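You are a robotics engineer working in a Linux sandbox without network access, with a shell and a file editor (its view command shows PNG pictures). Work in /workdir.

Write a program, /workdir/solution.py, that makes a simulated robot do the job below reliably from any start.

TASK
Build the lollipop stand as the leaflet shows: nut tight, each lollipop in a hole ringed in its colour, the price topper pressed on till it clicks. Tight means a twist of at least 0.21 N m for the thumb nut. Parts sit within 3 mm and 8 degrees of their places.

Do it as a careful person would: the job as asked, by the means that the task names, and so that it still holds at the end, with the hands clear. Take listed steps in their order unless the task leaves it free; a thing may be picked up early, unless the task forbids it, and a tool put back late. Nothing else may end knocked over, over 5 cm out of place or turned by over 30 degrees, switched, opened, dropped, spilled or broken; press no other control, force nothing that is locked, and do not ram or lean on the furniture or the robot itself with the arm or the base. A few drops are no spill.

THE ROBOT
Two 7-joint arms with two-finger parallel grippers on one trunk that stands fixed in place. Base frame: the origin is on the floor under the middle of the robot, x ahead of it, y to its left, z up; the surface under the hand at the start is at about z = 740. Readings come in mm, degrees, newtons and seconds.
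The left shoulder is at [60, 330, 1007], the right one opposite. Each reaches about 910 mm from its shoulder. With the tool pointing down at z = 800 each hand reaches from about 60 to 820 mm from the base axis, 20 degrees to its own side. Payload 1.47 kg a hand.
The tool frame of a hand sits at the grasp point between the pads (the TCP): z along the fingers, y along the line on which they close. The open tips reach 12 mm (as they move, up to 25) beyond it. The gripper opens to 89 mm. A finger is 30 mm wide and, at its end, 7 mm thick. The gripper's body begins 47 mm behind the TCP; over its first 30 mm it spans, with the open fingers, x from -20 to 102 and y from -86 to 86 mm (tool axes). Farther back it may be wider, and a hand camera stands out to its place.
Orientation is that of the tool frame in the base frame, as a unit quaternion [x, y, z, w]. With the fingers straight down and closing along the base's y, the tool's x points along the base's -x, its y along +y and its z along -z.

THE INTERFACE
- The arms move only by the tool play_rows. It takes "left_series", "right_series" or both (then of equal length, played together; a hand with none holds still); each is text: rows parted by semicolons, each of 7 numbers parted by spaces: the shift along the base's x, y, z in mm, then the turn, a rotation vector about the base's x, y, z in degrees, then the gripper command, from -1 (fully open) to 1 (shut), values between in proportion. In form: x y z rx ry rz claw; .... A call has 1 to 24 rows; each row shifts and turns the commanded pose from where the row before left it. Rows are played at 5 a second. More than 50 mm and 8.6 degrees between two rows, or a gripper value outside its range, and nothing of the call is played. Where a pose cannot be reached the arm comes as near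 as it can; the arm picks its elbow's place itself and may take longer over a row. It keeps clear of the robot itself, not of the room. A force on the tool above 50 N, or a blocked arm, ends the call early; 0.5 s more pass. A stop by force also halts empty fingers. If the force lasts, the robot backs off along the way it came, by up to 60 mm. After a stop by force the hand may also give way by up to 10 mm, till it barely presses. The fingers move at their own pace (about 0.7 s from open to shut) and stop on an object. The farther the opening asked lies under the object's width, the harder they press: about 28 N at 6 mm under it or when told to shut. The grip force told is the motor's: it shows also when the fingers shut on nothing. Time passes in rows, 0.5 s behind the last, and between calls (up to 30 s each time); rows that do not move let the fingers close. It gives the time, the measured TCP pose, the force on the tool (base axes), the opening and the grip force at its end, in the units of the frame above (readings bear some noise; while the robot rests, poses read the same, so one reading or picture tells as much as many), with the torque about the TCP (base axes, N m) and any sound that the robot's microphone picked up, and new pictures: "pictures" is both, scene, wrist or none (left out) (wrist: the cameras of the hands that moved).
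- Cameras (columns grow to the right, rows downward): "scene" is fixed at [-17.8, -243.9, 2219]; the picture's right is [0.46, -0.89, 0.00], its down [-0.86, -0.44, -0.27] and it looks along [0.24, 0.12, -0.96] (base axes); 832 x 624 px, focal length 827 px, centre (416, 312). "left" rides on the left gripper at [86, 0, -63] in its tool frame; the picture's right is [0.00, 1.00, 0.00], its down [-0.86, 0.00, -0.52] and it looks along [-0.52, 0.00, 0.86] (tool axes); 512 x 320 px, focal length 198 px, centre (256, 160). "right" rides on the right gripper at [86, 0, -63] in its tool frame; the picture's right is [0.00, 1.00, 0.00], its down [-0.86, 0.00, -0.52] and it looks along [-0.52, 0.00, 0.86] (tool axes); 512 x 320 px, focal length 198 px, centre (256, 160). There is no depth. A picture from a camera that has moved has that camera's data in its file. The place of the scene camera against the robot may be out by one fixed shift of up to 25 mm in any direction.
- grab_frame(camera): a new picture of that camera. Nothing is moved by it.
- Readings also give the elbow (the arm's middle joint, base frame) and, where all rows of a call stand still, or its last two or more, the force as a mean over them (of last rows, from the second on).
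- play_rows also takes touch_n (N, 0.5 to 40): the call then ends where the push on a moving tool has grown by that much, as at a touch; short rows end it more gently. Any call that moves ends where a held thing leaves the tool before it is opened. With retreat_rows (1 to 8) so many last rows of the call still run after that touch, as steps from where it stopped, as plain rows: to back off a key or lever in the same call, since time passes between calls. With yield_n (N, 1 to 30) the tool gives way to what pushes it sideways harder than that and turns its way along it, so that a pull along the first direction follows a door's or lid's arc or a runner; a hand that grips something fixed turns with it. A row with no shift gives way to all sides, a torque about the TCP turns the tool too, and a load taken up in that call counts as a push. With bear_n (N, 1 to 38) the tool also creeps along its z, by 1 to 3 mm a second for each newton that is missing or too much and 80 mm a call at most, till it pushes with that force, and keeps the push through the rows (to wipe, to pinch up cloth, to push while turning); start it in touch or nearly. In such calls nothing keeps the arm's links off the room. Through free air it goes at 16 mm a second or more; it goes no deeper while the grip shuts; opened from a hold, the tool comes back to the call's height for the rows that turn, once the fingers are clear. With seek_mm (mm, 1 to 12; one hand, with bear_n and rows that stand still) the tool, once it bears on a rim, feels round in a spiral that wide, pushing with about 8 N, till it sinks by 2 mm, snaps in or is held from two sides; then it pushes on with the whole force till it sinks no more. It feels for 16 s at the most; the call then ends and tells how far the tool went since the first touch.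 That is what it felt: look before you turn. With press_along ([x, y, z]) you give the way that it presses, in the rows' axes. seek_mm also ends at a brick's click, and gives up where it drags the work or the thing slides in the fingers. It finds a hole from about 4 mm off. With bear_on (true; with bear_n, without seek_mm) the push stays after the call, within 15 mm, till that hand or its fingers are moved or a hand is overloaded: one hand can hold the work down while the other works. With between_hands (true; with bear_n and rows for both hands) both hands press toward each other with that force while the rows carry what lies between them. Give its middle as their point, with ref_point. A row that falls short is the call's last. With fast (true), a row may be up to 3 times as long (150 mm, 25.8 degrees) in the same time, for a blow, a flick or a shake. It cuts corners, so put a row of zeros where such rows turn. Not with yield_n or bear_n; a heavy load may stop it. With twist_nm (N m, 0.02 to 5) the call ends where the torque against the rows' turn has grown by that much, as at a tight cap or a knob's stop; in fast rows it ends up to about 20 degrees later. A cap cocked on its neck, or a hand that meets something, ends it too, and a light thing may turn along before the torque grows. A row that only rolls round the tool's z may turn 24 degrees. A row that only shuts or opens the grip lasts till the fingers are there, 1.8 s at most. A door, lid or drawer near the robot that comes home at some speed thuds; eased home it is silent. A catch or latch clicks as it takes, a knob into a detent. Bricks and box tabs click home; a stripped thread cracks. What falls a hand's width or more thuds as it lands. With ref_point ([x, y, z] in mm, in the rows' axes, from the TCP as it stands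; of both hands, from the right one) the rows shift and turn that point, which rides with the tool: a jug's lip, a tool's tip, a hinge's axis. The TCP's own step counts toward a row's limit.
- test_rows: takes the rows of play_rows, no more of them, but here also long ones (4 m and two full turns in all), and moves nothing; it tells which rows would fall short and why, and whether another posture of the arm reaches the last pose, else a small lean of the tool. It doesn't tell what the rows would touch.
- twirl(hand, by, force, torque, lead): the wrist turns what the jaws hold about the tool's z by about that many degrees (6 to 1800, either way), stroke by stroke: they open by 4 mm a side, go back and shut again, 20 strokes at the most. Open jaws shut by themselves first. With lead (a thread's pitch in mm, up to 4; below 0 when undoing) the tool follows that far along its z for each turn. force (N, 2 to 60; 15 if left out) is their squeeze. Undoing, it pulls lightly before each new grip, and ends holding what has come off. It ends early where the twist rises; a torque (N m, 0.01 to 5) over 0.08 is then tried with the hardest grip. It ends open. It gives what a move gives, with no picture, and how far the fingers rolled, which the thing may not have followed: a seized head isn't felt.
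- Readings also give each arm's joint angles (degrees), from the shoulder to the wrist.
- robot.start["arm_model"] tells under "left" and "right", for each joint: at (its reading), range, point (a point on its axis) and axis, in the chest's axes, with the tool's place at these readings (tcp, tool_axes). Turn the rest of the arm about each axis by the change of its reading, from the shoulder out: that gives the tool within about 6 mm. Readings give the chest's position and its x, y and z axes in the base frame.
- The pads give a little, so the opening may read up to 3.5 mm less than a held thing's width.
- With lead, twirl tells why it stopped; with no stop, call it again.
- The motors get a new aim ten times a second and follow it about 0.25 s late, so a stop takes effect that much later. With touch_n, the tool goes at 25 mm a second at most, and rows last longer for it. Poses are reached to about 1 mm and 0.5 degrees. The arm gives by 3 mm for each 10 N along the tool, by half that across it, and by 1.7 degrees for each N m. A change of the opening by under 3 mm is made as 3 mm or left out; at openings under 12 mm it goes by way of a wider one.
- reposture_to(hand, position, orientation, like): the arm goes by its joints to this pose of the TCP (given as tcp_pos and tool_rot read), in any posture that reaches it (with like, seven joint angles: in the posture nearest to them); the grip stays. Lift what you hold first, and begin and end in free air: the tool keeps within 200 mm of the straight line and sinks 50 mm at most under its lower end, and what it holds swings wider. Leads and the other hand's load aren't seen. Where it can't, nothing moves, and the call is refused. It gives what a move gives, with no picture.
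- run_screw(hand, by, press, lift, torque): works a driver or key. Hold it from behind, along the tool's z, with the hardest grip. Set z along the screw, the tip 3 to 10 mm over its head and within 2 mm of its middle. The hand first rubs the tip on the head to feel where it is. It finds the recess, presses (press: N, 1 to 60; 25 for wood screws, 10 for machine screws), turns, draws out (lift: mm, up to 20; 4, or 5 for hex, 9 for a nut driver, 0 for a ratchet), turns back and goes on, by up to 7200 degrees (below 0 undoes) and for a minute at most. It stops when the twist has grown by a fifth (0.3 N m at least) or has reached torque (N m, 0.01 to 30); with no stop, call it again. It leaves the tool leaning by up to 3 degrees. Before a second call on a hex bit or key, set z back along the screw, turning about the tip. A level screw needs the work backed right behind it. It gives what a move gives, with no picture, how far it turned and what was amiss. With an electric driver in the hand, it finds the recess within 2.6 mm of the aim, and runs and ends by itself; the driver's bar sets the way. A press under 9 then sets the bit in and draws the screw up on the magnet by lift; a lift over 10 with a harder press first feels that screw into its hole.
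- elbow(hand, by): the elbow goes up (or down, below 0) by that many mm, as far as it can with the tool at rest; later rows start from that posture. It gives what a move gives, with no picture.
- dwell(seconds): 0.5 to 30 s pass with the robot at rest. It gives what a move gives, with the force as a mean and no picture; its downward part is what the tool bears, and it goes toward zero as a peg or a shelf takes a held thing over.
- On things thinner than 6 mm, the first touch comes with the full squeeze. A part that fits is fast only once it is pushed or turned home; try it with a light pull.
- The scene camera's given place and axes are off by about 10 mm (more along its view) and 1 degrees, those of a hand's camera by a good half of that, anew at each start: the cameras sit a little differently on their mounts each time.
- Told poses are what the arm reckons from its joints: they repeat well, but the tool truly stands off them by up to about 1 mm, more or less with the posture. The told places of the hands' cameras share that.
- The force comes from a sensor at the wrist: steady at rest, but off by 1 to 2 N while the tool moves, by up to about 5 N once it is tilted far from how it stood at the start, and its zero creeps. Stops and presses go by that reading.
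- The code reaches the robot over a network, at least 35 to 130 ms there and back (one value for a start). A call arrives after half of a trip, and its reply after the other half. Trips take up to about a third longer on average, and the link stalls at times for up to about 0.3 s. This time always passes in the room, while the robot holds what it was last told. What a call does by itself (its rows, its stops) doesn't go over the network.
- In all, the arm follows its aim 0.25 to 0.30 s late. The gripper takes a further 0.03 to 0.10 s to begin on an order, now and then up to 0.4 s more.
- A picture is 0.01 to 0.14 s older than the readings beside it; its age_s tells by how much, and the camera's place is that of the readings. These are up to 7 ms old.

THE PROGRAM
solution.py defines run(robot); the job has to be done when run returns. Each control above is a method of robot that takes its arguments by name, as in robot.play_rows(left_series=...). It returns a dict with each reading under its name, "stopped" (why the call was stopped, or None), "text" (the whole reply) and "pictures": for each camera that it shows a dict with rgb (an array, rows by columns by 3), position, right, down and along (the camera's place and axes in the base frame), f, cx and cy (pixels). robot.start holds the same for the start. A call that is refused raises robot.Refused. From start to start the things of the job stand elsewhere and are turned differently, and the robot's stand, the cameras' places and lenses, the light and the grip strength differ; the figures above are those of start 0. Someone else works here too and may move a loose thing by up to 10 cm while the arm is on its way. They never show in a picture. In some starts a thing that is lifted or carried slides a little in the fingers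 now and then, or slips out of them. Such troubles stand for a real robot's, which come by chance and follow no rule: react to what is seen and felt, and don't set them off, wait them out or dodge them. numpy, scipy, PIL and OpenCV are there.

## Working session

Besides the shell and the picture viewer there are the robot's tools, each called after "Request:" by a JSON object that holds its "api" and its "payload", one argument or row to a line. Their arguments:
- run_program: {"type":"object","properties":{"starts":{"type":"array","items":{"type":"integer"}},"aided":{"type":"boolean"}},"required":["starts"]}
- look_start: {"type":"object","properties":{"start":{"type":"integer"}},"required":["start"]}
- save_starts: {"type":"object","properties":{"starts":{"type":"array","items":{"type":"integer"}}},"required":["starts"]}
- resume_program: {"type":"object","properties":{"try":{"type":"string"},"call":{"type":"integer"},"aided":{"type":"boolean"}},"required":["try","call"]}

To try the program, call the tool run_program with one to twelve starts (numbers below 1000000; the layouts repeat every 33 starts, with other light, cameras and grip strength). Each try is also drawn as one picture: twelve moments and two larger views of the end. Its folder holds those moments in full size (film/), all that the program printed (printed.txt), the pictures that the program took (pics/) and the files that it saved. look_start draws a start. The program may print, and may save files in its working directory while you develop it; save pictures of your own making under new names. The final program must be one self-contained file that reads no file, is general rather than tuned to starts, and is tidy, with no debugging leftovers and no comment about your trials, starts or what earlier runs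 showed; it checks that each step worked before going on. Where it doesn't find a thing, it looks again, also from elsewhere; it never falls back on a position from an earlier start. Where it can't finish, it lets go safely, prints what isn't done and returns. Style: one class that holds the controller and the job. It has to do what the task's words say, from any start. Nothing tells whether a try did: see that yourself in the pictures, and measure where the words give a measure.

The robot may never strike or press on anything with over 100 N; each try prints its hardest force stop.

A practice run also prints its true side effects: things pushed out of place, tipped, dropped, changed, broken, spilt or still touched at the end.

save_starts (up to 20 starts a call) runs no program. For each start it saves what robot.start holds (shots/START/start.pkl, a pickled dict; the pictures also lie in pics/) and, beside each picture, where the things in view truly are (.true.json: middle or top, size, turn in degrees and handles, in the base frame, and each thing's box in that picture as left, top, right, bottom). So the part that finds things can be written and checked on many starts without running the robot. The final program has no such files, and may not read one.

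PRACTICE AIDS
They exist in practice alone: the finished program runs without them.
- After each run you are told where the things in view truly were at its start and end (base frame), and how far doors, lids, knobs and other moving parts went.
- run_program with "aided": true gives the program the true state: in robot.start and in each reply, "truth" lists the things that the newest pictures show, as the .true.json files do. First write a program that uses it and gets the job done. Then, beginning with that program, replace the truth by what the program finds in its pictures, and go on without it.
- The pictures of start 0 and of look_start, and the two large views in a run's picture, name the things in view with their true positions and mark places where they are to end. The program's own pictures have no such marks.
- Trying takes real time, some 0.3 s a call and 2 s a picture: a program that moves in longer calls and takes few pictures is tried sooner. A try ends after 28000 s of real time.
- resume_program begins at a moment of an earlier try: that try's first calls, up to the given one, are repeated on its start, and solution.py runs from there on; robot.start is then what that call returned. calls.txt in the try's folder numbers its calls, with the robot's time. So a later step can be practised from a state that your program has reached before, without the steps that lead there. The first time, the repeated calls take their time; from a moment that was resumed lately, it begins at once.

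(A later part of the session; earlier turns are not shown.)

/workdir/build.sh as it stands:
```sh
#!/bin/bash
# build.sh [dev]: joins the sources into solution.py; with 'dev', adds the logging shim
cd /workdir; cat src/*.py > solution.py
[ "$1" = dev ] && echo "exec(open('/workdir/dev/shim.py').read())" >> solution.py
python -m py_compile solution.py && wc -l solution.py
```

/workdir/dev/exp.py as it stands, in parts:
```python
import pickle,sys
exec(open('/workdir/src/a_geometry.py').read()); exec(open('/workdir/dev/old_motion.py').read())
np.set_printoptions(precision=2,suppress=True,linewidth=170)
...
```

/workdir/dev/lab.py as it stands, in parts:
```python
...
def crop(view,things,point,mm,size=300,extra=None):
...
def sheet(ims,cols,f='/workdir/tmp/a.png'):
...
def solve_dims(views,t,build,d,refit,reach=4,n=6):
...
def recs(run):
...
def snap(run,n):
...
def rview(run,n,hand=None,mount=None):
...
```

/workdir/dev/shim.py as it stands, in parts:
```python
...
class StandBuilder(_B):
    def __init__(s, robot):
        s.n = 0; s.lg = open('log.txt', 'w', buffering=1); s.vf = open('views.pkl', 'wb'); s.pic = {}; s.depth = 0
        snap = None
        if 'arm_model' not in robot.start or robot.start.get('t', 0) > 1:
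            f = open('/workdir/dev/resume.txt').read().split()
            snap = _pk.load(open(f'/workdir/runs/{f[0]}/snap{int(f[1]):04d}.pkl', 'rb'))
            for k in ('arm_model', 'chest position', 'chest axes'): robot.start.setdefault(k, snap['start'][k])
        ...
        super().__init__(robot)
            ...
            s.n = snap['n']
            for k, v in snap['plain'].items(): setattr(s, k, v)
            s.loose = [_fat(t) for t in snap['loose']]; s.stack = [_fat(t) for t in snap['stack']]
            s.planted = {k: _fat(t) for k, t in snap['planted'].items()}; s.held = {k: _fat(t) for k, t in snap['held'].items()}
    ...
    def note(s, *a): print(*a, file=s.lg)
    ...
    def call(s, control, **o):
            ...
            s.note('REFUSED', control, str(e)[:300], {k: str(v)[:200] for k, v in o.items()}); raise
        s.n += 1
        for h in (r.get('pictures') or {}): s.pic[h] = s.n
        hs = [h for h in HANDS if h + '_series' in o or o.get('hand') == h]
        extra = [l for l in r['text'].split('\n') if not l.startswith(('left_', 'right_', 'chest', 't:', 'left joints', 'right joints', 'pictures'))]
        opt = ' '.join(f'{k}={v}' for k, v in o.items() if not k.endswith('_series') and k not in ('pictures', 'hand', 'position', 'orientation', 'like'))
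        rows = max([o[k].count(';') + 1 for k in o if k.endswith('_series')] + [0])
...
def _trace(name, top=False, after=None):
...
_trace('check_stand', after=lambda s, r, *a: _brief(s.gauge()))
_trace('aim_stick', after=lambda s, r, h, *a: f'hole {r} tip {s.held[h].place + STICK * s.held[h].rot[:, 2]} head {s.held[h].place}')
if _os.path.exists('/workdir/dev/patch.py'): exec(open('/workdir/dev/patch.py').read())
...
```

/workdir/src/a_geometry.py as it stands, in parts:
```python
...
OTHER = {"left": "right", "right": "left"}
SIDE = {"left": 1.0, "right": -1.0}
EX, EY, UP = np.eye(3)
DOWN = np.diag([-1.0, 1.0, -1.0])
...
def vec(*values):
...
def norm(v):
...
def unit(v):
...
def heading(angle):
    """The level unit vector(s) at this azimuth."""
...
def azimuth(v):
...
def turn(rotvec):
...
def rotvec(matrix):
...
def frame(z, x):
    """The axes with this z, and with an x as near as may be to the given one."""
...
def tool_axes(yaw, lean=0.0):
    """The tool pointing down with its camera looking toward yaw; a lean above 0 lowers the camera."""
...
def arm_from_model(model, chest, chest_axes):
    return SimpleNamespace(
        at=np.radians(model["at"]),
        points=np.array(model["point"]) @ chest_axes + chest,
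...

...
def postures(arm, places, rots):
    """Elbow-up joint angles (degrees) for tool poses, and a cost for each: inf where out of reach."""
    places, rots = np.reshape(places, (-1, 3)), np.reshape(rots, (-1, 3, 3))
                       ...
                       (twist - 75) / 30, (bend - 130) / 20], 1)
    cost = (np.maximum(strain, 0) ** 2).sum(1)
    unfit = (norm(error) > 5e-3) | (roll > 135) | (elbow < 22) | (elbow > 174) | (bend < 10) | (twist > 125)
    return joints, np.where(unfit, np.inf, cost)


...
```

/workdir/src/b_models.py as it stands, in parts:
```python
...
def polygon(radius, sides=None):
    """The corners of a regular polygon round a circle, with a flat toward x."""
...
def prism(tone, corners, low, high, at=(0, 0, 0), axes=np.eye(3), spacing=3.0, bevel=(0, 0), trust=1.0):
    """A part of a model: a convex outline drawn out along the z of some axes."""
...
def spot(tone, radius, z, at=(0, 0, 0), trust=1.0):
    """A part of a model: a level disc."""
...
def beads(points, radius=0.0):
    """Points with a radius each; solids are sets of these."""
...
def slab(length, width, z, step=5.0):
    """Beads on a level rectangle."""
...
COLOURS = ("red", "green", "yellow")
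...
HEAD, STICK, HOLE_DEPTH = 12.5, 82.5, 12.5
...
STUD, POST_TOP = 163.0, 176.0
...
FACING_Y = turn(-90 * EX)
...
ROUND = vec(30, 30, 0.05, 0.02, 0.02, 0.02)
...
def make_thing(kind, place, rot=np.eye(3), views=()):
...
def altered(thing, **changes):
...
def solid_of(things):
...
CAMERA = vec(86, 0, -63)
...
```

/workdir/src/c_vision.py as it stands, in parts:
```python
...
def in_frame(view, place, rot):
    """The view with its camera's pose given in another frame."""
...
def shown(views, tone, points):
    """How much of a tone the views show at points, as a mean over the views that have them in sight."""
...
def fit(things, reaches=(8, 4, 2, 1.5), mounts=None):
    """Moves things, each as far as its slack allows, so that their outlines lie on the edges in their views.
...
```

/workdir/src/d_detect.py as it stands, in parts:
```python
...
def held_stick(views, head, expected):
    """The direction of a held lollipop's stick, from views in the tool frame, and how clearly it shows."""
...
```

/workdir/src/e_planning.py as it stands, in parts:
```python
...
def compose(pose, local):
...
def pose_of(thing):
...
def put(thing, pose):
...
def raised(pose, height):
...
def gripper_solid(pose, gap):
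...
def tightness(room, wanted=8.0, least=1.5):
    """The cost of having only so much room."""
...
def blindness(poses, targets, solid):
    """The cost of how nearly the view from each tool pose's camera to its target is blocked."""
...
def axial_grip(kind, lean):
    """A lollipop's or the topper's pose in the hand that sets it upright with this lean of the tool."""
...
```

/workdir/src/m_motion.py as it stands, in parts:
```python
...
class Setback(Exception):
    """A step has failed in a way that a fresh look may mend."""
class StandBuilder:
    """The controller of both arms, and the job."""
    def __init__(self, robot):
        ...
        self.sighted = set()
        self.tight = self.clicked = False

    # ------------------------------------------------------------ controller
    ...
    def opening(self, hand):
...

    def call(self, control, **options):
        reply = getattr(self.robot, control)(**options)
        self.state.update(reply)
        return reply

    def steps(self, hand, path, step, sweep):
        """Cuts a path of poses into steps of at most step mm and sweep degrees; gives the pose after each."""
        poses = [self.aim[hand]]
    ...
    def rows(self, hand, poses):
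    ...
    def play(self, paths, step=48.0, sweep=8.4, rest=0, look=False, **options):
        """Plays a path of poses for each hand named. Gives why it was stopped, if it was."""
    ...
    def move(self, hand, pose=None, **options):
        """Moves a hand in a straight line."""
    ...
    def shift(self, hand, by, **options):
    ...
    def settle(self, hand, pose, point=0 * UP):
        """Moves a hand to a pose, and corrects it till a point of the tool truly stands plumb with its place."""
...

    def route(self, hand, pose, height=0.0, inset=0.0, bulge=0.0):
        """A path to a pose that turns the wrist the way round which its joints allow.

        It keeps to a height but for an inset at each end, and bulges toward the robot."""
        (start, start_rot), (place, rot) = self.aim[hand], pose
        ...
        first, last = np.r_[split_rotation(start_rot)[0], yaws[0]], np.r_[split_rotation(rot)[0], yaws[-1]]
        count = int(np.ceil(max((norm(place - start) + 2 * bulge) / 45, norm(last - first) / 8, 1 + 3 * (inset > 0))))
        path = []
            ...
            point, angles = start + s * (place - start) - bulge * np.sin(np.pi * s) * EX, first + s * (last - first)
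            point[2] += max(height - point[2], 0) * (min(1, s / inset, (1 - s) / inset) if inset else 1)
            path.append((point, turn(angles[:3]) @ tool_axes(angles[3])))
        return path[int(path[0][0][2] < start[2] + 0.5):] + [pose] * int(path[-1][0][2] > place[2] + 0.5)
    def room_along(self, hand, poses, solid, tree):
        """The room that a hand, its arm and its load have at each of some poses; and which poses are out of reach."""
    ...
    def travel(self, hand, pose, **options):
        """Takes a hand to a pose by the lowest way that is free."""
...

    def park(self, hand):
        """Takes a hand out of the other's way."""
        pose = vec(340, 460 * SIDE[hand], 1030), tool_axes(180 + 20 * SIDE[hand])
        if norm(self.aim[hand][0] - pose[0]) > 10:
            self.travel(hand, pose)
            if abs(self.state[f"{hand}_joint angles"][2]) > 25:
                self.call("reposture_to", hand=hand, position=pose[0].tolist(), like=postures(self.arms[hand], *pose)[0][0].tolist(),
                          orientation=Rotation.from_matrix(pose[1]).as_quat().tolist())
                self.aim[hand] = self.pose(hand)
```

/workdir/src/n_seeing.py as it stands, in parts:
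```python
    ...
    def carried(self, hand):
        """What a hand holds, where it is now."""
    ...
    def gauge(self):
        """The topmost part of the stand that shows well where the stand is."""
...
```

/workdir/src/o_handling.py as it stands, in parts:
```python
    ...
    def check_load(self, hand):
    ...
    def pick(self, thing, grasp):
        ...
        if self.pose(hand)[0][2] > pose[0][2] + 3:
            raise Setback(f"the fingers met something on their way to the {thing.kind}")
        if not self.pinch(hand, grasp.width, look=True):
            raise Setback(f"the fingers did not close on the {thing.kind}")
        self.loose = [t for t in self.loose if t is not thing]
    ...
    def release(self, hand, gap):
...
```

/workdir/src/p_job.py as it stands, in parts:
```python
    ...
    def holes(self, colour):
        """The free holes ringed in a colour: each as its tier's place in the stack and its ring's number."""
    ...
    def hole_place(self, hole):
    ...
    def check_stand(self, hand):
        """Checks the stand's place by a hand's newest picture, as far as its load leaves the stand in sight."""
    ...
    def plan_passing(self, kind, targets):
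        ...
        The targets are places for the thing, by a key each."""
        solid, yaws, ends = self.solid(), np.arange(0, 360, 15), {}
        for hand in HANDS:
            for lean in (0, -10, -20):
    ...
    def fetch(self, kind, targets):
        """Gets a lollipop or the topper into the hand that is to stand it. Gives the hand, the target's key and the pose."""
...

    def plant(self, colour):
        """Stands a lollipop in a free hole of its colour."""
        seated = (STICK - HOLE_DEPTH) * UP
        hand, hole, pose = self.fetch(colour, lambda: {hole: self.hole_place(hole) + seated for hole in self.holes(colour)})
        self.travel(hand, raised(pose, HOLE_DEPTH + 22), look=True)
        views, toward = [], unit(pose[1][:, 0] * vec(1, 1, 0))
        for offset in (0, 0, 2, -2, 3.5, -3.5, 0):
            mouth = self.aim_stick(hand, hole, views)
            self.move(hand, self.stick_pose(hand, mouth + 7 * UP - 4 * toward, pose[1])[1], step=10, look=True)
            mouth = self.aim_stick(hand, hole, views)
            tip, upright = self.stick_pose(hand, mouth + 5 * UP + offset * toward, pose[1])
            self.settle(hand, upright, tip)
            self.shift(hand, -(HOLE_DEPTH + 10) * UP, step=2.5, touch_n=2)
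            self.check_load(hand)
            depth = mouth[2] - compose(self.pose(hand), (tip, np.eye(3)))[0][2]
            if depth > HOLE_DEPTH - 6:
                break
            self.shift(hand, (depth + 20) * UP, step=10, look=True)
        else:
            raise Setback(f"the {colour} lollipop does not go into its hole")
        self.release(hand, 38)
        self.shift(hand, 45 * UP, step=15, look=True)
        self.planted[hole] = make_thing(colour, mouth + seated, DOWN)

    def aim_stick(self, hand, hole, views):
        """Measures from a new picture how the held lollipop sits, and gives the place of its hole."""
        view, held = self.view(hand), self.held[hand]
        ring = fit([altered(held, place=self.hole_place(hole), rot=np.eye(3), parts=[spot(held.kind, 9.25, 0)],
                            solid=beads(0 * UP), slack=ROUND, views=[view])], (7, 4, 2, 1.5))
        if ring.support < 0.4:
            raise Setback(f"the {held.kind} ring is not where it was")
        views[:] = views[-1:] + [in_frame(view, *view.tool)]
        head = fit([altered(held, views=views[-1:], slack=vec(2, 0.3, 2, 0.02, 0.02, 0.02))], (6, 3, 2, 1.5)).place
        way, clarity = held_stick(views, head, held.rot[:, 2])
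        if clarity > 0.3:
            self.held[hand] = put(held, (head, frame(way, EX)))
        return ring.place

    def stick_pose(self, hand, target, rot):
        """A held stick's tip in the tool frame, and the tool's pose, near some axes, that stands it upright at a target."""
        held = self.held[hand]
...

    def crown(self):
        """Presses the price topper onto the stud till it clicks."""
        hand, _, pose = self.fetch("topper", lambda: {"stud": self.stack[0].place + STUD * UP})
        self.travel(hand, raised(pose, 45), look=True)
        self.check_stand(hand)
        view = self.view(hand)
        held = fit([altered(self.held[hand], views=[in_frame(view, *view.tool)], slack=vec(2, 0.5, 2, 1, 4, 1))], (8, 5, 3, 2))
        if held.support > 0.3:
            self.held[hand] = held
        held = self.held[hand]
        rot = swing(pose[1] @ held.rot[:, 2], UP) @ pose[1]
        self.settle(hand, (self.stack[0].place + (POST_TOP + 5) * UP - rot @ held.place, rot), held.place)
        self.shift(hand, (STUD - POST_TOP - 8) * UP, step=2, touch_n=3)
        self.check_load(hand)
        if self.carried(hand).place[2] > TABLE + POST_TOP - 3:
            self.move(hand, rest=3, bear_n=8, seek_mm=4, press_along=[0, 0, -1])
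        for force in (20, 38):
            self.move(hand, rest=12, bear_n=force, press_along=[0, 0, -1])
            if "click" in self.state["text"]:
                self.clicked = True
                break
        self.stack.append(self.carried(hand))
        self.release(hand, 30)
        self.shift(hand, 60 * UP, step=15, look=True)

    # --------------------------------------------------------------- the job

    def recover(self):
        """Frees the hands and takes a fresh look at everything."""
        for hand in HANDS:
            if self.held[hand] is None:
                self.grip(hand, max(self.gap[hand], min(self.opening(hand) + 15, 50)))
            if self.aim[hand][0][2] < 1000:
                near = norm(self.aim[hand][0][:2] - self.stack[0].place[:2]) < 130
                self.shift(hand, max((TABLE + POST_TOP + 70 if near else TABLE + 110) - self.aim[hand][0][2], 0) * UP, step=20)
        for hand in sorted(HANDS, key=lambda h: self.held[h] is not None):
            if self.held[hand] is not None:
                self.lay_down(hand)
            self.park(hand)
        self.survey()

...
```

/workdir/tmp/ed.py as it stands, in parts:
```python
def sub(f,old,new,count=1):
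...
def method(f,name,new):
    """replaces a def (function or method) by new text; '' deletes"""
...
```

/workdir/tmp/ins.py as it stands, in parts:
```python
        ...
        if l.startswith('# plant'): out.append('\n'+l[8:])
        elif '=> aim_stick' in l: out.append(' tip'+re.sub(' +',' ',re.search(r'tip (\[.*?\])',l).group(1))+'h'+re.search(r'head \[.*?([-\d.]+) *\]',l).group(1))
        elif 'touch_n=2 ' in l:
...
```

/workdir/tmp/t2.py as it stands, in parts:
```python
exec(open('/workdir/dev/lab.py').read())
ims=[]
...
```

View /workdir/tmp/a.png

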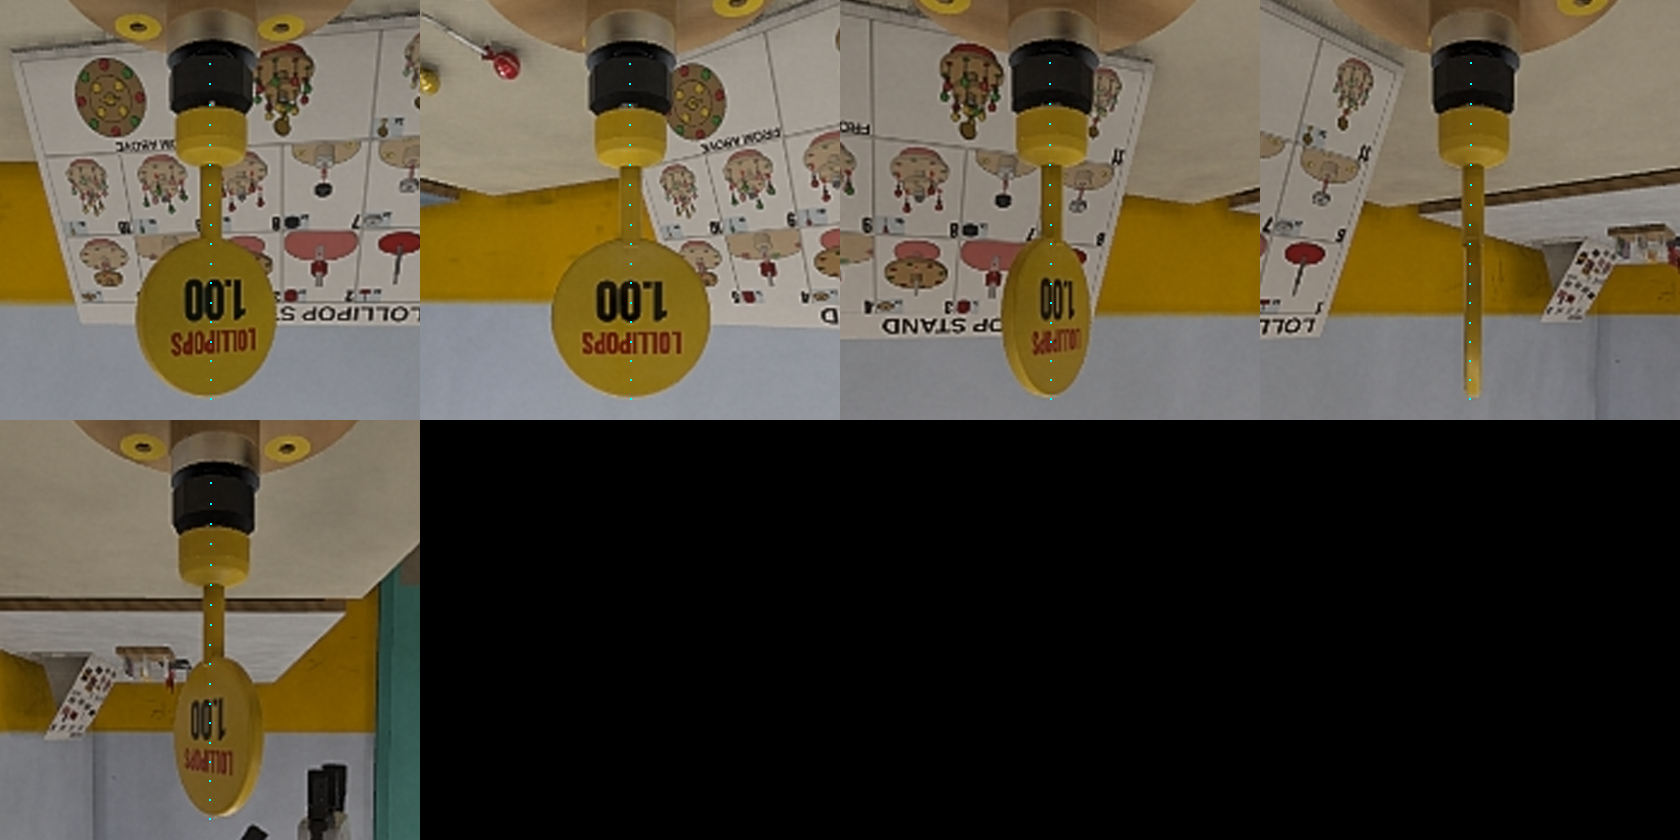

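```bash
cd /workdir; cat > tmp/t3.py <<'E'
exec(open('/workdir/dev/lab.py').read())
S=snap('020',9999); V=[rview('020',r['n'],r['hand']) for r in recs('020')]
for v in V: v.tones['any']=v.tones['yellow']
ax=S.stack[0].place
t=make_thing('topper',ax+166*UP,turn(60*UP),V)
for yaw in (60,150):
    t=make_thing('topper',ax+166*UP,turn(yaw*UP),V); fit([t],(4,3,2,1.5)); print(yaw,t.place,rotvec(t.rot),t.support)
    if yaw==60 or t.support>best.support: best=t
t=best
def build(d):
    return [prism("yellow", polygon(d[0], 28), 0, d[1], bevel=(2, 2),spacing=1.5), prism("yellow", polygon(d[2]), 18, 40), prism("yellow", polygon(d[3]), -d[5], d[5], d[4] * UP, FACING_Y)]
d,c=solve_dims(V,t,build,[12.5,14,4,28.2,70,2.2],lambda: fit([t],(2,1.5)),reach=3,n=3); print(d,c,t.place,t.rot[:,2],t.support)
ims=[crop(v,[t],ax+170*UP,25,420) for v in V[:2]]+[crop(v,[t],ax+225*UP,50,420) for v in V[:2]]
held=rview('019',143,'left'); h=held.held; print(h.place,h.rot)
for n in (143,153):
  v=rview('019',n,'left'); 
  for pose in (axial_grip('topper',0),pose_of(rview('019',147,'left').held)):
    T=put(t,compose(v.tool,pose)); ims.append(crop(v,[T],T.place+45*T.rot[:,2],70,420))
sheet(ims,4)
E
python tmp/t3.py
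```

```text
60 [469.26  50.3  908.15] [ 0.21  0.23 59.11] 0.6748366013071896
150 [468.98  49.94 908.43] [  1.19   1.92 143.91] 0.4336569579288026
[12.31 13.64  3.79 28.2  69.46  2.16] 0.2374201124954359 [469.18  50.08 908.6 ] [0.01 0.   1.  ] 0.7664141414141414
[ 0.  0. 80.] [[-1.  0.  0.]
 [ 0.  1.  0.]
 [-0.  0. -1.]]
```

View /workdir/tmp/a.png

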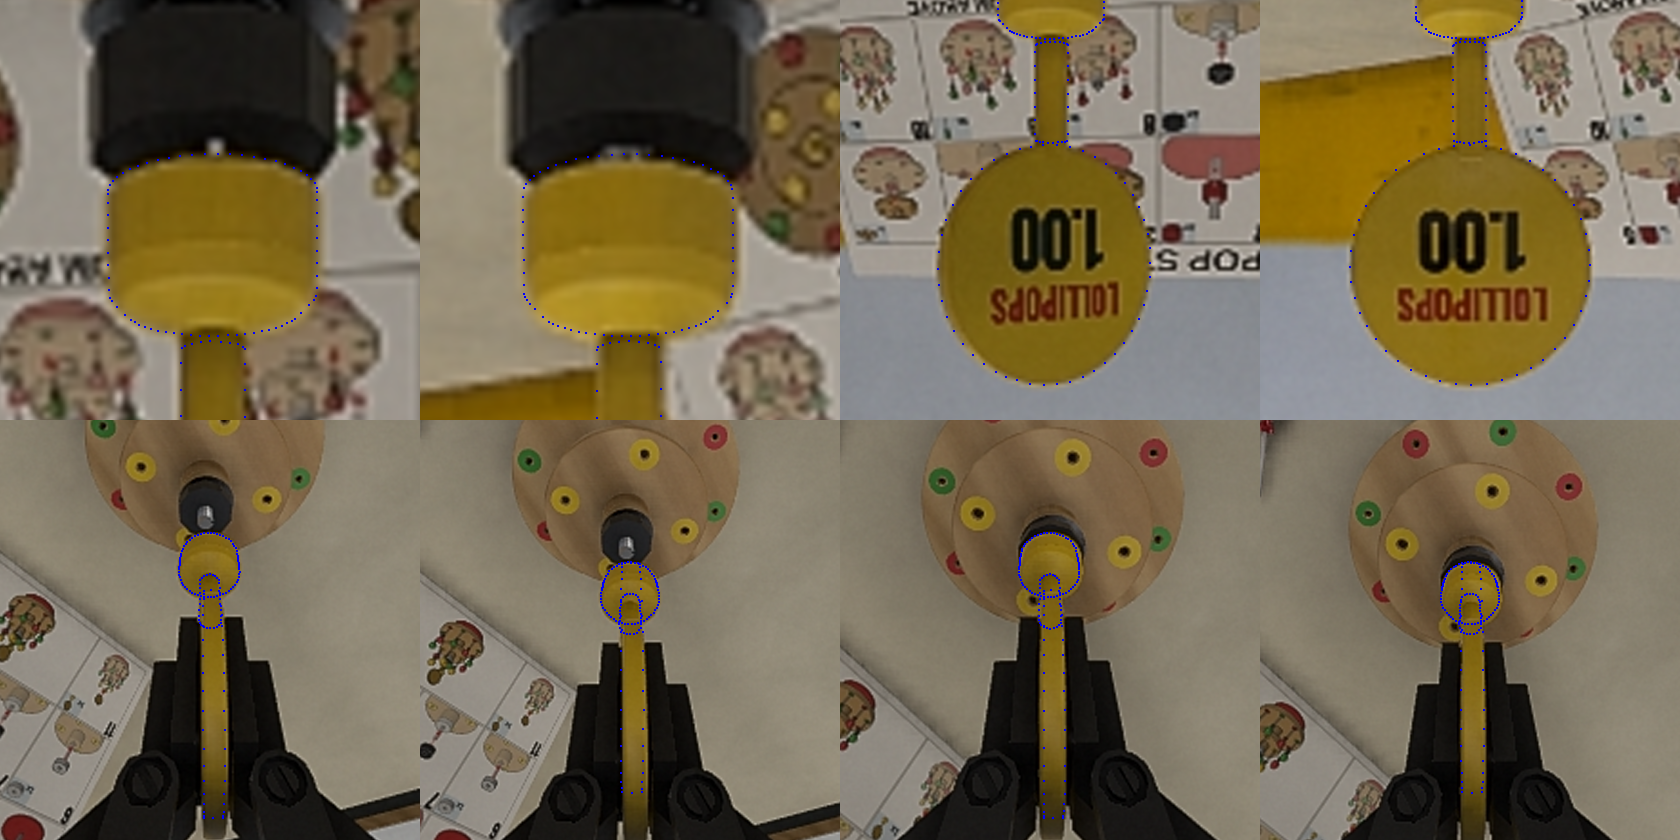

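```bash
cd /workdir
cat > dev/patch.py <<'E'
def _build(s):
    self = s
    hand, _, pose = self.fetch("topper", lambda: {"stud": self.stack[0].place + STUD * UP})
    self.travel(hand, raised(pose, 45), look=True)
    view = self.view(hand); held = self.held[hand]
    seen = fit([altered(held, parts=held.parts[:1], views=[in_frame(view, *view.tool)], slack=vec(3, 0.5, 0.02, 0.02, 0.02, 0.02))], (6, 4, 2, 1.5))
    s.note('HELD', seen.place, seen.support)
    held.place = seen.place
    rot = pose[1]
    self.settle(hand, (self.stack[0].place + (POST_TOP + 6) * UP - rot @ held.place, rot), held.place)
    s.note('MOUTH', s.carried(hand).place, s.stack[0].place)
    self.shift(hand, (STUD - POST_TOP - 12) * UP, step=2, touch_n=3, look=True); self.view(hand); s.note('MOUTH', s.carried(hand).place)
    for force in (8, 14, 22, 30, 38):
        self.move(hand, rest=8, bear_n=force, press_along=[0, 0, -1]); s.note('MOUTH', s.carried(hand).place)
    self.move(hand, rest=3, look=True); self.view(hand)
    self.shift(hand, 20 * UP, step=1, touch_n=3); s.note('MOUTH', s.carried(hand).place)
    self.release(hand, 30)
    self.shift(hand, 60 * UP, step=15, look=True); self.view(hand)
StandBuilder.build = _build
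E
echo "018_start34 125" > dev/resume.txt
```

```text
(no output)
```

Request:
{"api": "resume_program", "payload": {
  "try": "018_start34",
  "call": 125
}}

```text
start 34: the program ran to its end; ended at 477 s after 30 calls; force stops 0; side effects: none; picture: runs/021_start34/film.png
truly, at the start (base frame, mm): stand foot middle [470.0, 50.0, 828.0], turned -90.0 degrees; large tier middle [445.0, 305.0, 761.0], turned -91.0 degrees; small tier middle [411.0, 514.0, 759.0], turned -110.0 degrees; spacer middle [610.0, 329.0, 751.0], turned -5.0 degrees; spacer middle [610.0, 67.0, 751.0], turned -63.0 degrees; collar middle [539.0, 441.0, 744.0], turned 34.0 degrees; red lollipop middle [294.0, -199.0, 748.0], turned -110.0 degrees; red lollipop middle [629.0, -197.0, 748.0], turned 101.0 degrees; red lollipop middle [391.0, -223.0, 748.0], turned -126.0 degrees; red lollipop middle [583.0, -103.0, 748.0], turned -51.0 degrees; green lollipop middle [303.0, -252.0, 748.0], turned 108.0 degrees; green lollipop middle [455.0, -100.0, 748.0], turned -157.0 degrees; green lollipop middle [428.0, -388.0, 769.0], turned -17.0 degrees; green lollipop middle [334.0, -140.0, 748.0], turned -111.0 degrees; yellow lollipop middle [599.0, -460.0, 748.0], turned -46.0 degrees; yellow lollipop middle [615.0, -272.0, 748.0], turned 69.0 degrees
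truly, at the end (base frame, mm): stand foot middle [470.0, 50.0, 828.0], turned -90.0 degrees; large tier middle [470.0, 49.0, 799.0], turned -91.0 degrees; small tier middle [470.0, 50.0, 861.0], turned -90.0 degrees; collar middle [470.0, 50.0, 884.0], turned 34.0 degrees; red lollipop middle [294.0, -199.0, 748.0], turned -110.0 degrees; red lollipop middle [629.0, -197.0, 748.0], turned 101.0 degrees; red lollipop middle [391.0, -223.0, 748.0], turned -126.0 degrees; red lollipop middle [583.0, -103.0, 748.0], turned -51.0 degrees; green lollipop middle [303.0, -252.0, 748.0], turned 108.0 degrees; green lollipop middle [455.0, -100.0, 748.0], turned -157.0 degrees; green lollipop middle [428.0, -388.0, 769.0], turned -17.0 degrees; green lollipop middle [334.0, -140.0, 748.0], turned -111.0 degrees; yellow lollipop middle [599.0, -460.0, 748.0], turned -46.0 degrees; yellow lollipop middle [615.0, -272.0, 748.0], turned 69.0 degrees; yellow lollipop middle [302.0, -409.0, 748.0], turned -125.0 degrees; yellow lollipop middle [542.0, -460.0, 748.0], turned 130.0 degrees
calls 155 t 477.2 cpu 3 stack 7 planted 0 tight True clicked False
```

```bash
cd /workdir; cut -c1-330 runs/021_start34/log.txt | tail -28
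```

```text
   138  443.2  r11 touch_n=4  l [461.4, 354.3, 909.6] g29.9 F[2.0, 0.1, 2.5] M[0.28, 0.18, -0.24] J[-29, 46, -52] e1289 
   139  444.2  r1   l [461.0, 354.2, 909.4] g4.8 F[1.1, -0.4, 2.4] J[-29, 46, -52] e1289 
   140  445.2  r1   r [459.8, 294.1, 873.5] g46.9 F[0.6, -0.2, -0.1] J[21, 53, 93] e1189 
   141  446.6  r3   r [459.5, 249.3, 913.9] g46.9 F[0.4, -0.1, -0.3] J[22, 55, 91] e1228 
   142  451.3  r19   r [338.2, -460.8, 1029.1] g46.9 F[0.2, 0.5, -0.5] J[-20, -12, 7] e1272 
   => hand_over ['topper[ 0.  0. 80.] az0 el-90 s0.72'] cpu0.8
   143  455.3  r17  [pic] l [470.1, 49.1, 1027.5] g4.8 F[-0.6, 0.4, 0.1] J[5, 0, -85] e1296 
HELD [ 1.1  0.1 80. ] 0.8888888888888888
   144  456.9  r4   l [470.9, 49.6, 1002.0] g4.8 F[-0.4, 0.1, 0.1] J[5, 0, -85] e1296 
   145  457.9  r2   l [471.0, 50.7, 1002.2] g4.8 F[-0.5, 0.2, 0.1] J[5, 0, -85] e1296 
MOUTH [470.6  49.9 922.2] [470.3  49.8 740. ]
   146  460.1  r14 touch_n=3 [pic] l [471.4, 50.9, 991.4] g4.8 F[-0.3, 0.7, 0.1] M[-0.02, -0.03, -0.02] J[5, -1, -85] e1295 stopped in row 8 (left hand): TOUCH
MOUTH [471.   50.1 911.4]
   147  462.5  r9 bear_n=8 press_along=[0, 0, -1]  l [471.4, 50.7, 984.3] g4.8 F[-1.5, 2.8, 8.1] M[0.22, -0.05, -0.03] J[5, -1, -85] e1295 
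MOUTH [471.5  50.4 904.3]
   148  464.9  r9 bear_n=14 press_along=[0, 0, -1]  l [471.6, 50.6, 984.3] g4.8 F[-3.0, 3.8, 13.9] M[0.3, 0.03, -0.03] J[5, -1, -85] e1295 
MOUTH [471.8  50.1 904.3]
   149  467.3  r9 bear_n=22 press_along=[0, 0, -1]  l [472.0, 50.5, 984.3] g4.8 F[-5.8, 6.0, 21.7] M[0.35, 0.24, -0.03] J[5, -1, -85] e1295 
MOUTH [472.   50.  904.3]
   150  469.8  r9 bear_n=30 press_along=[0, 0, -1]  l [471.8, 50.9, 983.3] g5.1 F[-9.2, 9.8, 30.0] M[0.42, 0.36, -0.06] J[5, -1, -85] e1295 heard: snap
MOUTH [471.8  50.4 903.3]
   151  472.2  r9 bear_n=38 press_along=[0, 0, -1]  l [471.9, 50.8, 983.3] g5.1 F[-12.1, 11.8, 37.7] M[0.49, 0.49, -0.04] J[5, -1, -85] e1295 
MOUTH [472.   50.1 903.3]
   152  473.6  r4  [pic] l [471.9, 50.8, 983.2] g5.1 F[-11.9, 11.9, 37.7] J[5, -1, -85] e1295 
   153  474.6  r20 touch_n=3  l [471.1, 50.7, 983.3] g4.8 F[1.4, -0.9, 0.3] M[0.31, -0.18, -0.06] J[5, -1, -85] e1295 stopped in row 2 (left hand): TOUCH
MOUTH [471.1  50.5 903.3]
   154  475.6  r1   l [470.9, 50.6, 983.1] g29.9 F[-0.4, 0.5, 0.3] J[5, 0, -85] e1295 
   155  477.2  r5  [pic] l [470.8, 50.3, 1043.4] g29.9 F[-0.4, 0.4, 0.3] J[6, 0, -85] e1296 
```

```bash
cd /workdir
python - <<'E'
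import cv2,numpy as np
a=cv2.imread('runs/018_start42/v/436_left.png')[75:145,90:160]
b=cv2.imread('runs/020_start34/v/156_left.png')
print(b.shape)
b=b[95:165,185:255]
cv2.imwrite('tmp/a.png',np.hstack([cv2.resize(x,None,fx=7,fy=7,interpolation=cv2.INTER_CUBIC) for x in (a,b)]))
E
```

```text
(320, 512, 3)
```

View /workdir/tmp/a.png

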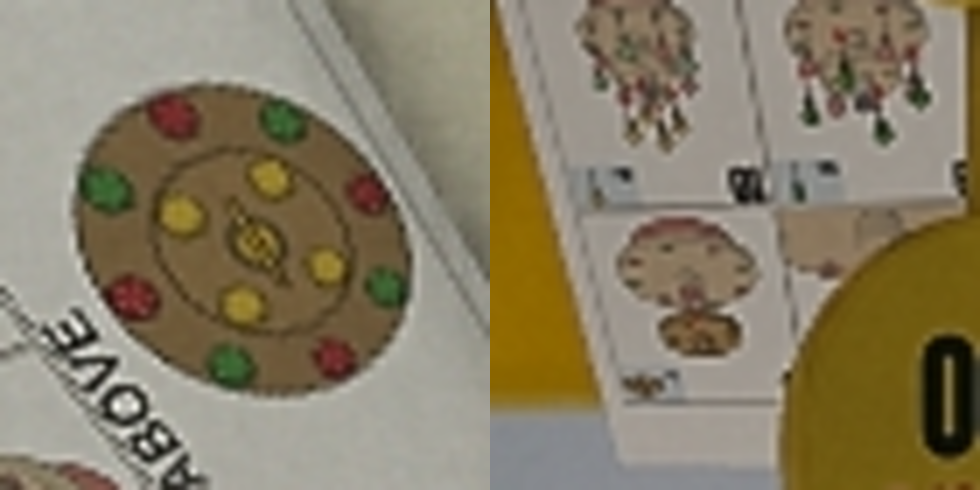

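```bash
cd /workdir; rm dev/patch.py; cat tmp/ed.py; python - <<'E'
import cv2,numpy as np
ims=[cv2.resize(cv2.imread(f'shots/{s}/pics/000_scene.png'),None,fx=0.7,fy=0.7,interpolation=cv2.INTER_AREA) for s in (3,14,25)]
cv2.imwrite('tmp/a.png',np.hstack(ims))
E
```

```text
def sub(f,old,new,count=1):
    p='/workdir/'+(f if '/' in f else 'src/'+f+'.py'); s=open(p).read()
    assert old in s, (f,old[:70])
    assert count!=1 or s.count(old)==1, ('many',f,old[:70])
    open(p,'w').write(s.replace(old,new))
def method(f,name,new):
    """replaces a def (function or method) by new text; '' deletes"""
    import re
    p='/workdir/src/'+f+'.py'; L=open(p).read().split('\n')
    i=[k for k,l in enumerate(L) if re.match(r'\s{0,4}def %s\('%name,l)]; assert len(i)==1,(name,i); i=i[0]
    ind=len(L[i])-len(L[i].lstrip()); j=i+1
    while j<len(L) and (not L[j].strip() or len(L[j])-len(L[j].lstrip())>ind): j+=1
    k=j
    while not L[k-1].strip(): k-=1
    L[i:(k if new else j)]=new.strip('\n').split('\n') if new else []
    open(p,'w').write('\n'.join(L).rstrip('\n')+'\n')
```

View /workdir/tmp/a.png

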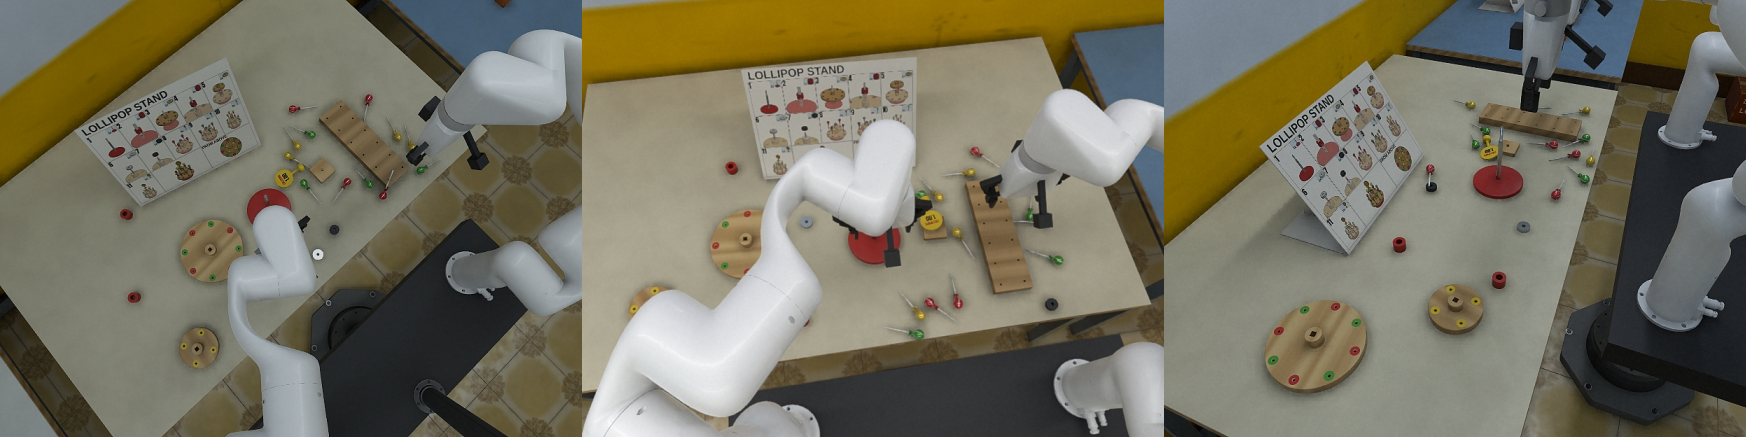

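```bash
cd /workdir; cat > tmp/e1.py <<'E'
exec(open('/workdir/tmp/ed.py').read())
# --- kinematics: mishaps
sub('a_geometry','''        at=np.radians(model["at"]),''','''        mishaps=[],
        at=np.radians(model["at"]),''')
sub('a_geometry','''    cost = (np.maximum(strain, 0) ** 2).sum(1)
''','''    cost = (np.maximum(strain, 0) ** 2).sum(1)
    for place, rot in arm.mishaps:
        cost += 6 * np.exp(-(norm(places - place) / 30) ** 2 - (norm(rotvec(rots @ rot.T)) / 22) ** 2)
''')
sub('a_geometry','''    """Elbow-up joint angles (degrees) for tool poses, and a cost for each: inf where out of reach."""''',
'''    """Elbow-up joint angles (degrees) for tool poses, and a cost for each.

    The cost is inf out of reach, and raised near the poses at which the arm has had a mishap."""''')
# --- motion
method('m_motion','call','''
    def call(self, control, **options):
        reply = getattr(self.robot, control)(**options)
        self.state.update(reply)
        self.sounds += reply.get("heard", "")
        return reply
''')
sub('m_motion','''        self.tight = self.clicked = False
''','''        self.sounds = ""
        self.tight = self.clicked = False
''')
sub('m_motion','def route(self, hand, pose, height=0.0, inset=0.0, bulge=0.0):','def route(self, hand, pose, height=0.0, insets=(0, 0), bulge=0.0):')
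sub('m_motion','It keeps to a height but for an inset at each end, and bulges toward the robot.','It keeps to a height but for a share of its length at each end, and bulges toward the robot.')
sub('m_motion','1 + 3 * (inset > 0))))','1 + 3 * any(insets))))')
sub('m_motion','''            point[2] += max(height - point[2], 0) * (min(1, s / inset, (1 - s) / inset) if inset else 1)
''','''            point[2] += max(height - point[2], 0) * min([1] + [way / inset for way, inset in zip((s, 1 - s), insets) if inset])
''')
method('m_motion','travel','''
    def in_reach(self, hand, path):
        """Asks the robot whether an arm can follow a path from where it stands."""
        poses = self.steps(hand, path, 48, 8.4)
        poses = [poses[k] for k in np.unique(np.linspace(0, len(poses) - 1, 24).round().astype(int))]
        return "fall short" not in self.call("test_rows", **{f"{hand}_series": self.rows(hand, poses)})["text"]

    def free_way(self, hand, pose):
        """The lowest path to a pose that is free and in reach, or None."""
        other = OTHER[hand]
        solid = np.r_[self.solid(), gripper_solid(self.pose(other), self.opening(other)),
                      solid_of([self.carried(other)] if self.held[other] is not None else [])]
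        tree = cKDTree(solid[:, :3])
        wanted = min(18, self.room_along(hand, [self.aim[hand], pose], solid, tree)[0].min() - 1)
        low = min(self.aim[hand][0][2], pose[0][2])
        ways = [()] + [(height, insets, bulge) for bulge in (0, 110) for height in range(880, 1200, 55) if height > low
                       for insets in ((0.3, 0.3), (0, 0), (0, 0.6), (0.6, 0))]
        best, limit = None, np.inf
        for rank, way in enumerate(ways):
            if 0.05 * rank >= limit:
                break
            path = self.route(hand, pose, *way)
            room, beyond = self.room_along(hand, self.steps(hand, path, 24, 9), solid, tree)
            cost = 0.05 * rank + 0.3 * beyond.sum() + max(wanted - room.min(), 0) * 0.5
            if cost < limit and room.min() > min(wanted, 3) and self.in_reach(hand, path):
                best, limit = path, cost
        return best

    def travel(self, hand, pose, detour=True, **options):
        """Takes a hand to a pose through free air; where there is no way from here, by way of its parking place."""
        path = self.free_way(hand, pose)
        if path is None and detour:
            self.park(hand)
            path = self.free_way(hand, pose)
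        if path is None:
            raise self.mishap(hand, pose, f"the {hand} hand finds no free way")
        stopped = self.play({hand: path}, **options)
        self.check_load(hand)
        if not stopped and 0.1 < norm(self.aim[hand][0] - pose[0]) < 60:
            stopped = self.move(hand, pose, **options)
        if stopped or norm(self.pose(hand)[0] - pose[0]) > 6:
            raise self.mishap(hand, pose, f"the {hand} hand did not get where it was sent")

    def mishap(self, hand, pose, what):
        """A setback at a pose, which later plans are to shun."""
        self.arms[hand].mishaps.append(pose)
        return Setback(what)
''')
method('m_motion','park','''
    def park(self, hand):
        """Takes a hand out of the other's way, and straightens its arm's posture."""
        pose = vec(310, 560 * SIDE[hand], 1040), tool_axes(180 + 35 * SIDE[hand])
        if norm(self.aim[hand][0] - pose[0]) > 10:
            path = self.free_way(hand, pose)
            if path is None:
                self.shift(hand, max(1130 - self.aim[hand][0][2], 0) * UP - 60 * EX * (self.aim[hand][0][0] > 500))
            else:
                self.play({hand: path})
            if abs(self.state[f"{hand}_joint angles"][2]) > 30 or norm(self.pose(hand)[0] - pose[0]) > 10:
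                self.repose(hand, pose)
            self.check_load(hand)

    def repose(self, hand, pose):
        """Takes an arm by its joints, from high in the air, to a pose with the elbow up."""
        if self.pose(hand)[0][2] < 1030:
            raise Setback(f"the {hand} hand is stuck low over the table")
        try:
            self.call("reposture_to", hand=hand, position=pose[0].tolist(), like=postures(self.arms[hand], *pose)[0][0].tolist(),
                      orientation=Rotation.from_matrix(pose[1]).as_quat().tolist())
        except self.robot.Refused as refusal:
            raise Setback(f"the {hand} arm cannot change its posture") from refusal
        self.aim[hand] = self.pose(hand)
''')
# --- handling
sub('o_handling','''raise Setback(f"the fingers met something on their way to the {thing.kind}")''','''raise self.mishap(hand, pose, f"the fingers met something on their way to the {thing.kind}")''')
sub('o_handling','''raise Setback(f"the fingers did not close on the {thing.kind}")''','''raise self.mishap(hand, pose, f"the fingers did not close on the {thing.kind}")''')
# --- lollipops
method('p_job','plant','''
    def plant(self, colour):
        """Stands a lollipop in a free hole of its colour."""
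        seated = (STICK - HOLE_DEPTH) * UP
        hand, hole, pose = self.fetch(colour, lambda: {hole: self.hole_place(hole) + seated for hole in self.holes(colour)})
        self.travel(hand, raised(pose, HOLE_DEPTH + 24), look=True)
        toward = unit(pose[1][:, 0] * vec(1, 1, 0))
        for offset in (0, 1.5, -1.5, 3, -3, 0):
            self.aim_stick(hand, self.find_ring(hand, hole), pose[1])
            mouth = self.find_ring(hand, hole)
            if self.insert(hand, mouth + offset * toward, pose[1]):
                break
        else:
            raise self.mishap(hand, pose, f"the {colour} lollipop does not go into its hole")
        self.release(hand, 38)
        self.shift(hand, 45 * UP, step=15, look=True)
        self.planted[hole] = make_thing(colour, mouth + seated, DOWN)
        if not self.stands(hole, [self.view(hand)]):
            raise Setback(f"the {colour} lollipop does not stand in its hole")

    def stands(self, hole, views):
        """Whether the head of the lollipop in a hole is where it belongs, as far as some views show it."""
        lollipop = self.planted[hole]
        head = fit([altered(lollipop, views=views, slack=vec(30, 30, 1, 0.02, 0.02, 0.02))], (12, 8, 4, 2))
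        return head.sighted < 8 or head.support > 0.3 and norm(head.place - lollipop.place) < 14

    def find_ring(self, hand, hole):
        """The place of a hole, by its ring in a hand's newest picture."""
        held = self.held[hand]
        ring = fit([altered(held, place=self.hole_place(hole), rot=np.eye(3), parts=[spot(held.kind, 9.25, 0)],
                            solid=beads(0 * UP), slack=ROUND, views=[self.view(hand)])], (7, 4, 2, 1.5))
        if ring.support < 0.4:
            raise Setback(f"the {held.kind} ring is not where it was")
        return ring.place

    def insert(self, hand, mouth, rot):
        """Lowers the held stick into a hole, and tells whether it bears on the bottom; if not, lifts it again."""
        tip, pose = self.stick_pose(hand, mouth + 5 * UP, rot)
        self.move(hand, raised(pose, 6), step=12)
        self.settle(hand, pose, tip)
        for depth, force in ((6, 2), (HOLE_DEPTH + 7, 4)):
            touched = self.shift(hand, (pose[0][2] - 5 - depth - self.aim[hand][0][2]) * UP, step=2.5, touch_n=force)
            self.check_load(hand)
            depth = pose[0][2] - 5 - self.pose(hand)[0][2]
            if touched:
                break
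        if touched and abs(depth - HOLE_DEPTH) < 4.5:
            return True
        self.shift(hand, (depth + 24) * UP, step=10, look=True)
        return False
''')
method('p_job','aim_stick','''
    def aim_stick(self, hand, mouth, rot):
        """Holds a lollipop's tip before plain wood beside a hole, where it shows best, and measures how it points."""
        view, held, solid = self.view(hand), self.held[hand], self.solid()
        tip, (_, upright) = self.stick_pose(hand, mouth, rot)
        sight = unit(upright @ (CAMERA - tip))
        spots = mouth + np.concatenate([away * heading(np.arange(0, 360, 20.0)) for away in (18, 24)])
        patch = slab(14, 8, 0, 3)[:, :3] @ turn(azimuth(sight) * UP).T - 3 * unit(sight * vec(1, 1, 0))
        tips = spots + 18 / sight[2] * sight
        poses = [(place - upright @ tip, upright) for place in tips]
        costs = (30 * (1 - shown([view], "wood", spots[:, None] + patch).mean(1)) + norm(tips - mouth) / 15
                 + blindness(poses, tips, solid) + tightness(self.room_along(hand, poses, solid, cKDTree(solid[:, :3]))[0], 10, 4))
        if np.isfinite(costs.min()):
            self.move(hand, poses[costs.argmin()], step=15, look=True)
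        view = self.view(hand)
        views = [in_frame(view, *view.tool)]
        head = fit([altered(held, views=views, slack=vec(2, 0.3, 2, 0.02, 0.02, 0.02))], (6, 3, 2, 1.5)).place
        way, clarity = held_stick(views, head, held.rot[:, 2])
        if clarity > 0.3:
            self.held[hand] = put(held, (head, frame(way, EX)))
        if norm(way - rot[2] * -1) > 0.25:
            raise Setback(f"the {held.kind} lollipop sits askew in the fingers")
''')
# --- topper
method('p_job','crown','''
    def crown(self):
        """Presses the price topper onto the stud till it clicks."""
        hand, _, pose = self.fetch("topper", lambda: {"stud": self.stack[0].place + STUD * UP})
        self.travel(hand, raised(pose, 45), look=True)
        self.check_stand(hand)
        view, held = self.view(hand), self.held[hand]
        socket = fit([altered(held, parts=held.parts[:1], views=[in_frame(view, *view.tool)],
                              slack=vec(3, 0.5, 0.02, 0.02, 0.02, 0.02))], (6, 4, 2, 1.5))
        if socket.support < 0.4:
            raise Setback("the topper sits askew in the fingers")
        self.held[hand] = put(held, pose_of(socket))
        self.sounds = ""
        for reach in (4, 7, 10):
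            self.settle(hand, (self.stack[0].place + (POST_TOP + 6) * UP - pose[1] @ socket.place, pose[1]), socket.place)
            self.shift(hand, (STUD - POST_TOP - 12) * UP, step=2, touch_n=3)
            self.move(hand, rest=8, bear_n=8, press_along=[0, 0, -1])
            if self.height(hand) > STUD + 5:
                self.move(hand, rest=3, bear_n=8, seek_mm=reach, press_along=[0, 0, -1])
            if self.height(hand) < STUD + 5:
                break
            self.shift(hand, 15 * UP, step=5)
        else:
            raise Setback("the topper does not go onto the stud")
        self.press_home(hand)
        self.stack.append(put(self.held[hand], (self.stack[0].place + STUD * UP, self.carried(hand).rot)))
        self.release(hand, 30)
        self.shift(hand, 60 * UP, step=15)

    def press_home(self, hand):
        """Presses ever harder on the topper till it snaps; failing that, tries with a light pull whether it is fast."""
        for force in (16, 24, 32, 38, 38):
            if "snap" in self.sounds:
                break
            self.move(hand, rest=10, bear_n=force, press_along=[0, 0, -1])
        height = self.height(hand)
        self.move(hand, rest=6, bear_n=1, press_along=[0, 0, -1])
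        if "snap" not in self.sounds:
            self.shift(hand, 8 * UP, step=1, touch_n=3)
            if self.height(hand) > height + 2:
                raise Setback("the topper does not click")
        self.clicked = True
''')
sub('p_job','''        solid, yaws, ends = self.solid(), np.arange(0, 360, 15), {}
''','''        solid, ends = self.solid(), {}
        yaws = np.arange(0, 360, 15) if kind in COLOURS else azimuth(self.gauge().rot[:, 0]) + np.arange(0, 360, 90)
''')
sub('p_job','if norm(way - rot[2] * -1) > 0.25:','if norm(rot @ self.held[hand].rot[:, 2] + UP) > 0.25:')
sub('dev/shim.py','''        s.n += 1
''','''        s.n += 1
        if control == 'test_rows':
            if 'fall short' in r['text']: s.note('  %4d test' % s.n, r['text'][:200])
            return r
''')
sub('dev/shim.py','''_trace('aim_stick', after=lambda s, r, h, *a: f'hole {r} tip''','''_trace('aim_stick', after=lambda s, r, h, *a: f'hole {a[0]} tip''')
sub('dev/shim.py','''            for k, v in snap['plain'].items(): setattr(s, k, v)''','''            for k, v in snap['plain'].items(): setattr(s, k, v)
            s.sounds = \'\'''')
E
python tmp/e1.py && ./build.sh dev; grep -n "heard" runs/018_start42/log.txt | cut -c1-250; cat tmp/ins.py
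```

```text
1912 solution.py
304:   184  535.6  r4  [pic] l [510.3, 134.2, 919.8] g38.4 F[-0.2, -0.7, -0.2] J[25, 14, -109] e1286 heard: thud
import sys,re
for run in sys.argv[1:]:
    L=open(f'/workdir/runs/{run}/log.txt').read().split('\n'); out=[]
    for i,l in enumerate(L):
        if l.startswith('# plant'): out.append('\n'+l[8:])
        elif '=> aim_stick' in l: out.append(' tip'+re.sub(' +',' ',re.search(r'tip (\[.*?\])',l).group(1))+'h'+re.search(r'head \[.*?([-\d.]+) *\]',l).group(1))
        elif 'touch_n=2 ' in l:
            m=re.search(r'^ *(\d+).*? ([lr]) \[.*?, .*?, (.*?)\] g(\S+) F(\[.*?\])',l); out.append(f' |{m[1]}{m[2]} z{m[3]} F{m[5]}'+('T' if 'TOUCH' in l else ''))
        elif 'heard' in l: out.append(' HEARD'+l.split('heard')[1][:20]+'@'+l.split()[0])
        elif 'SETBACK' in l: out.append(' '+l[:60])
    print(run,''.join(out))
```

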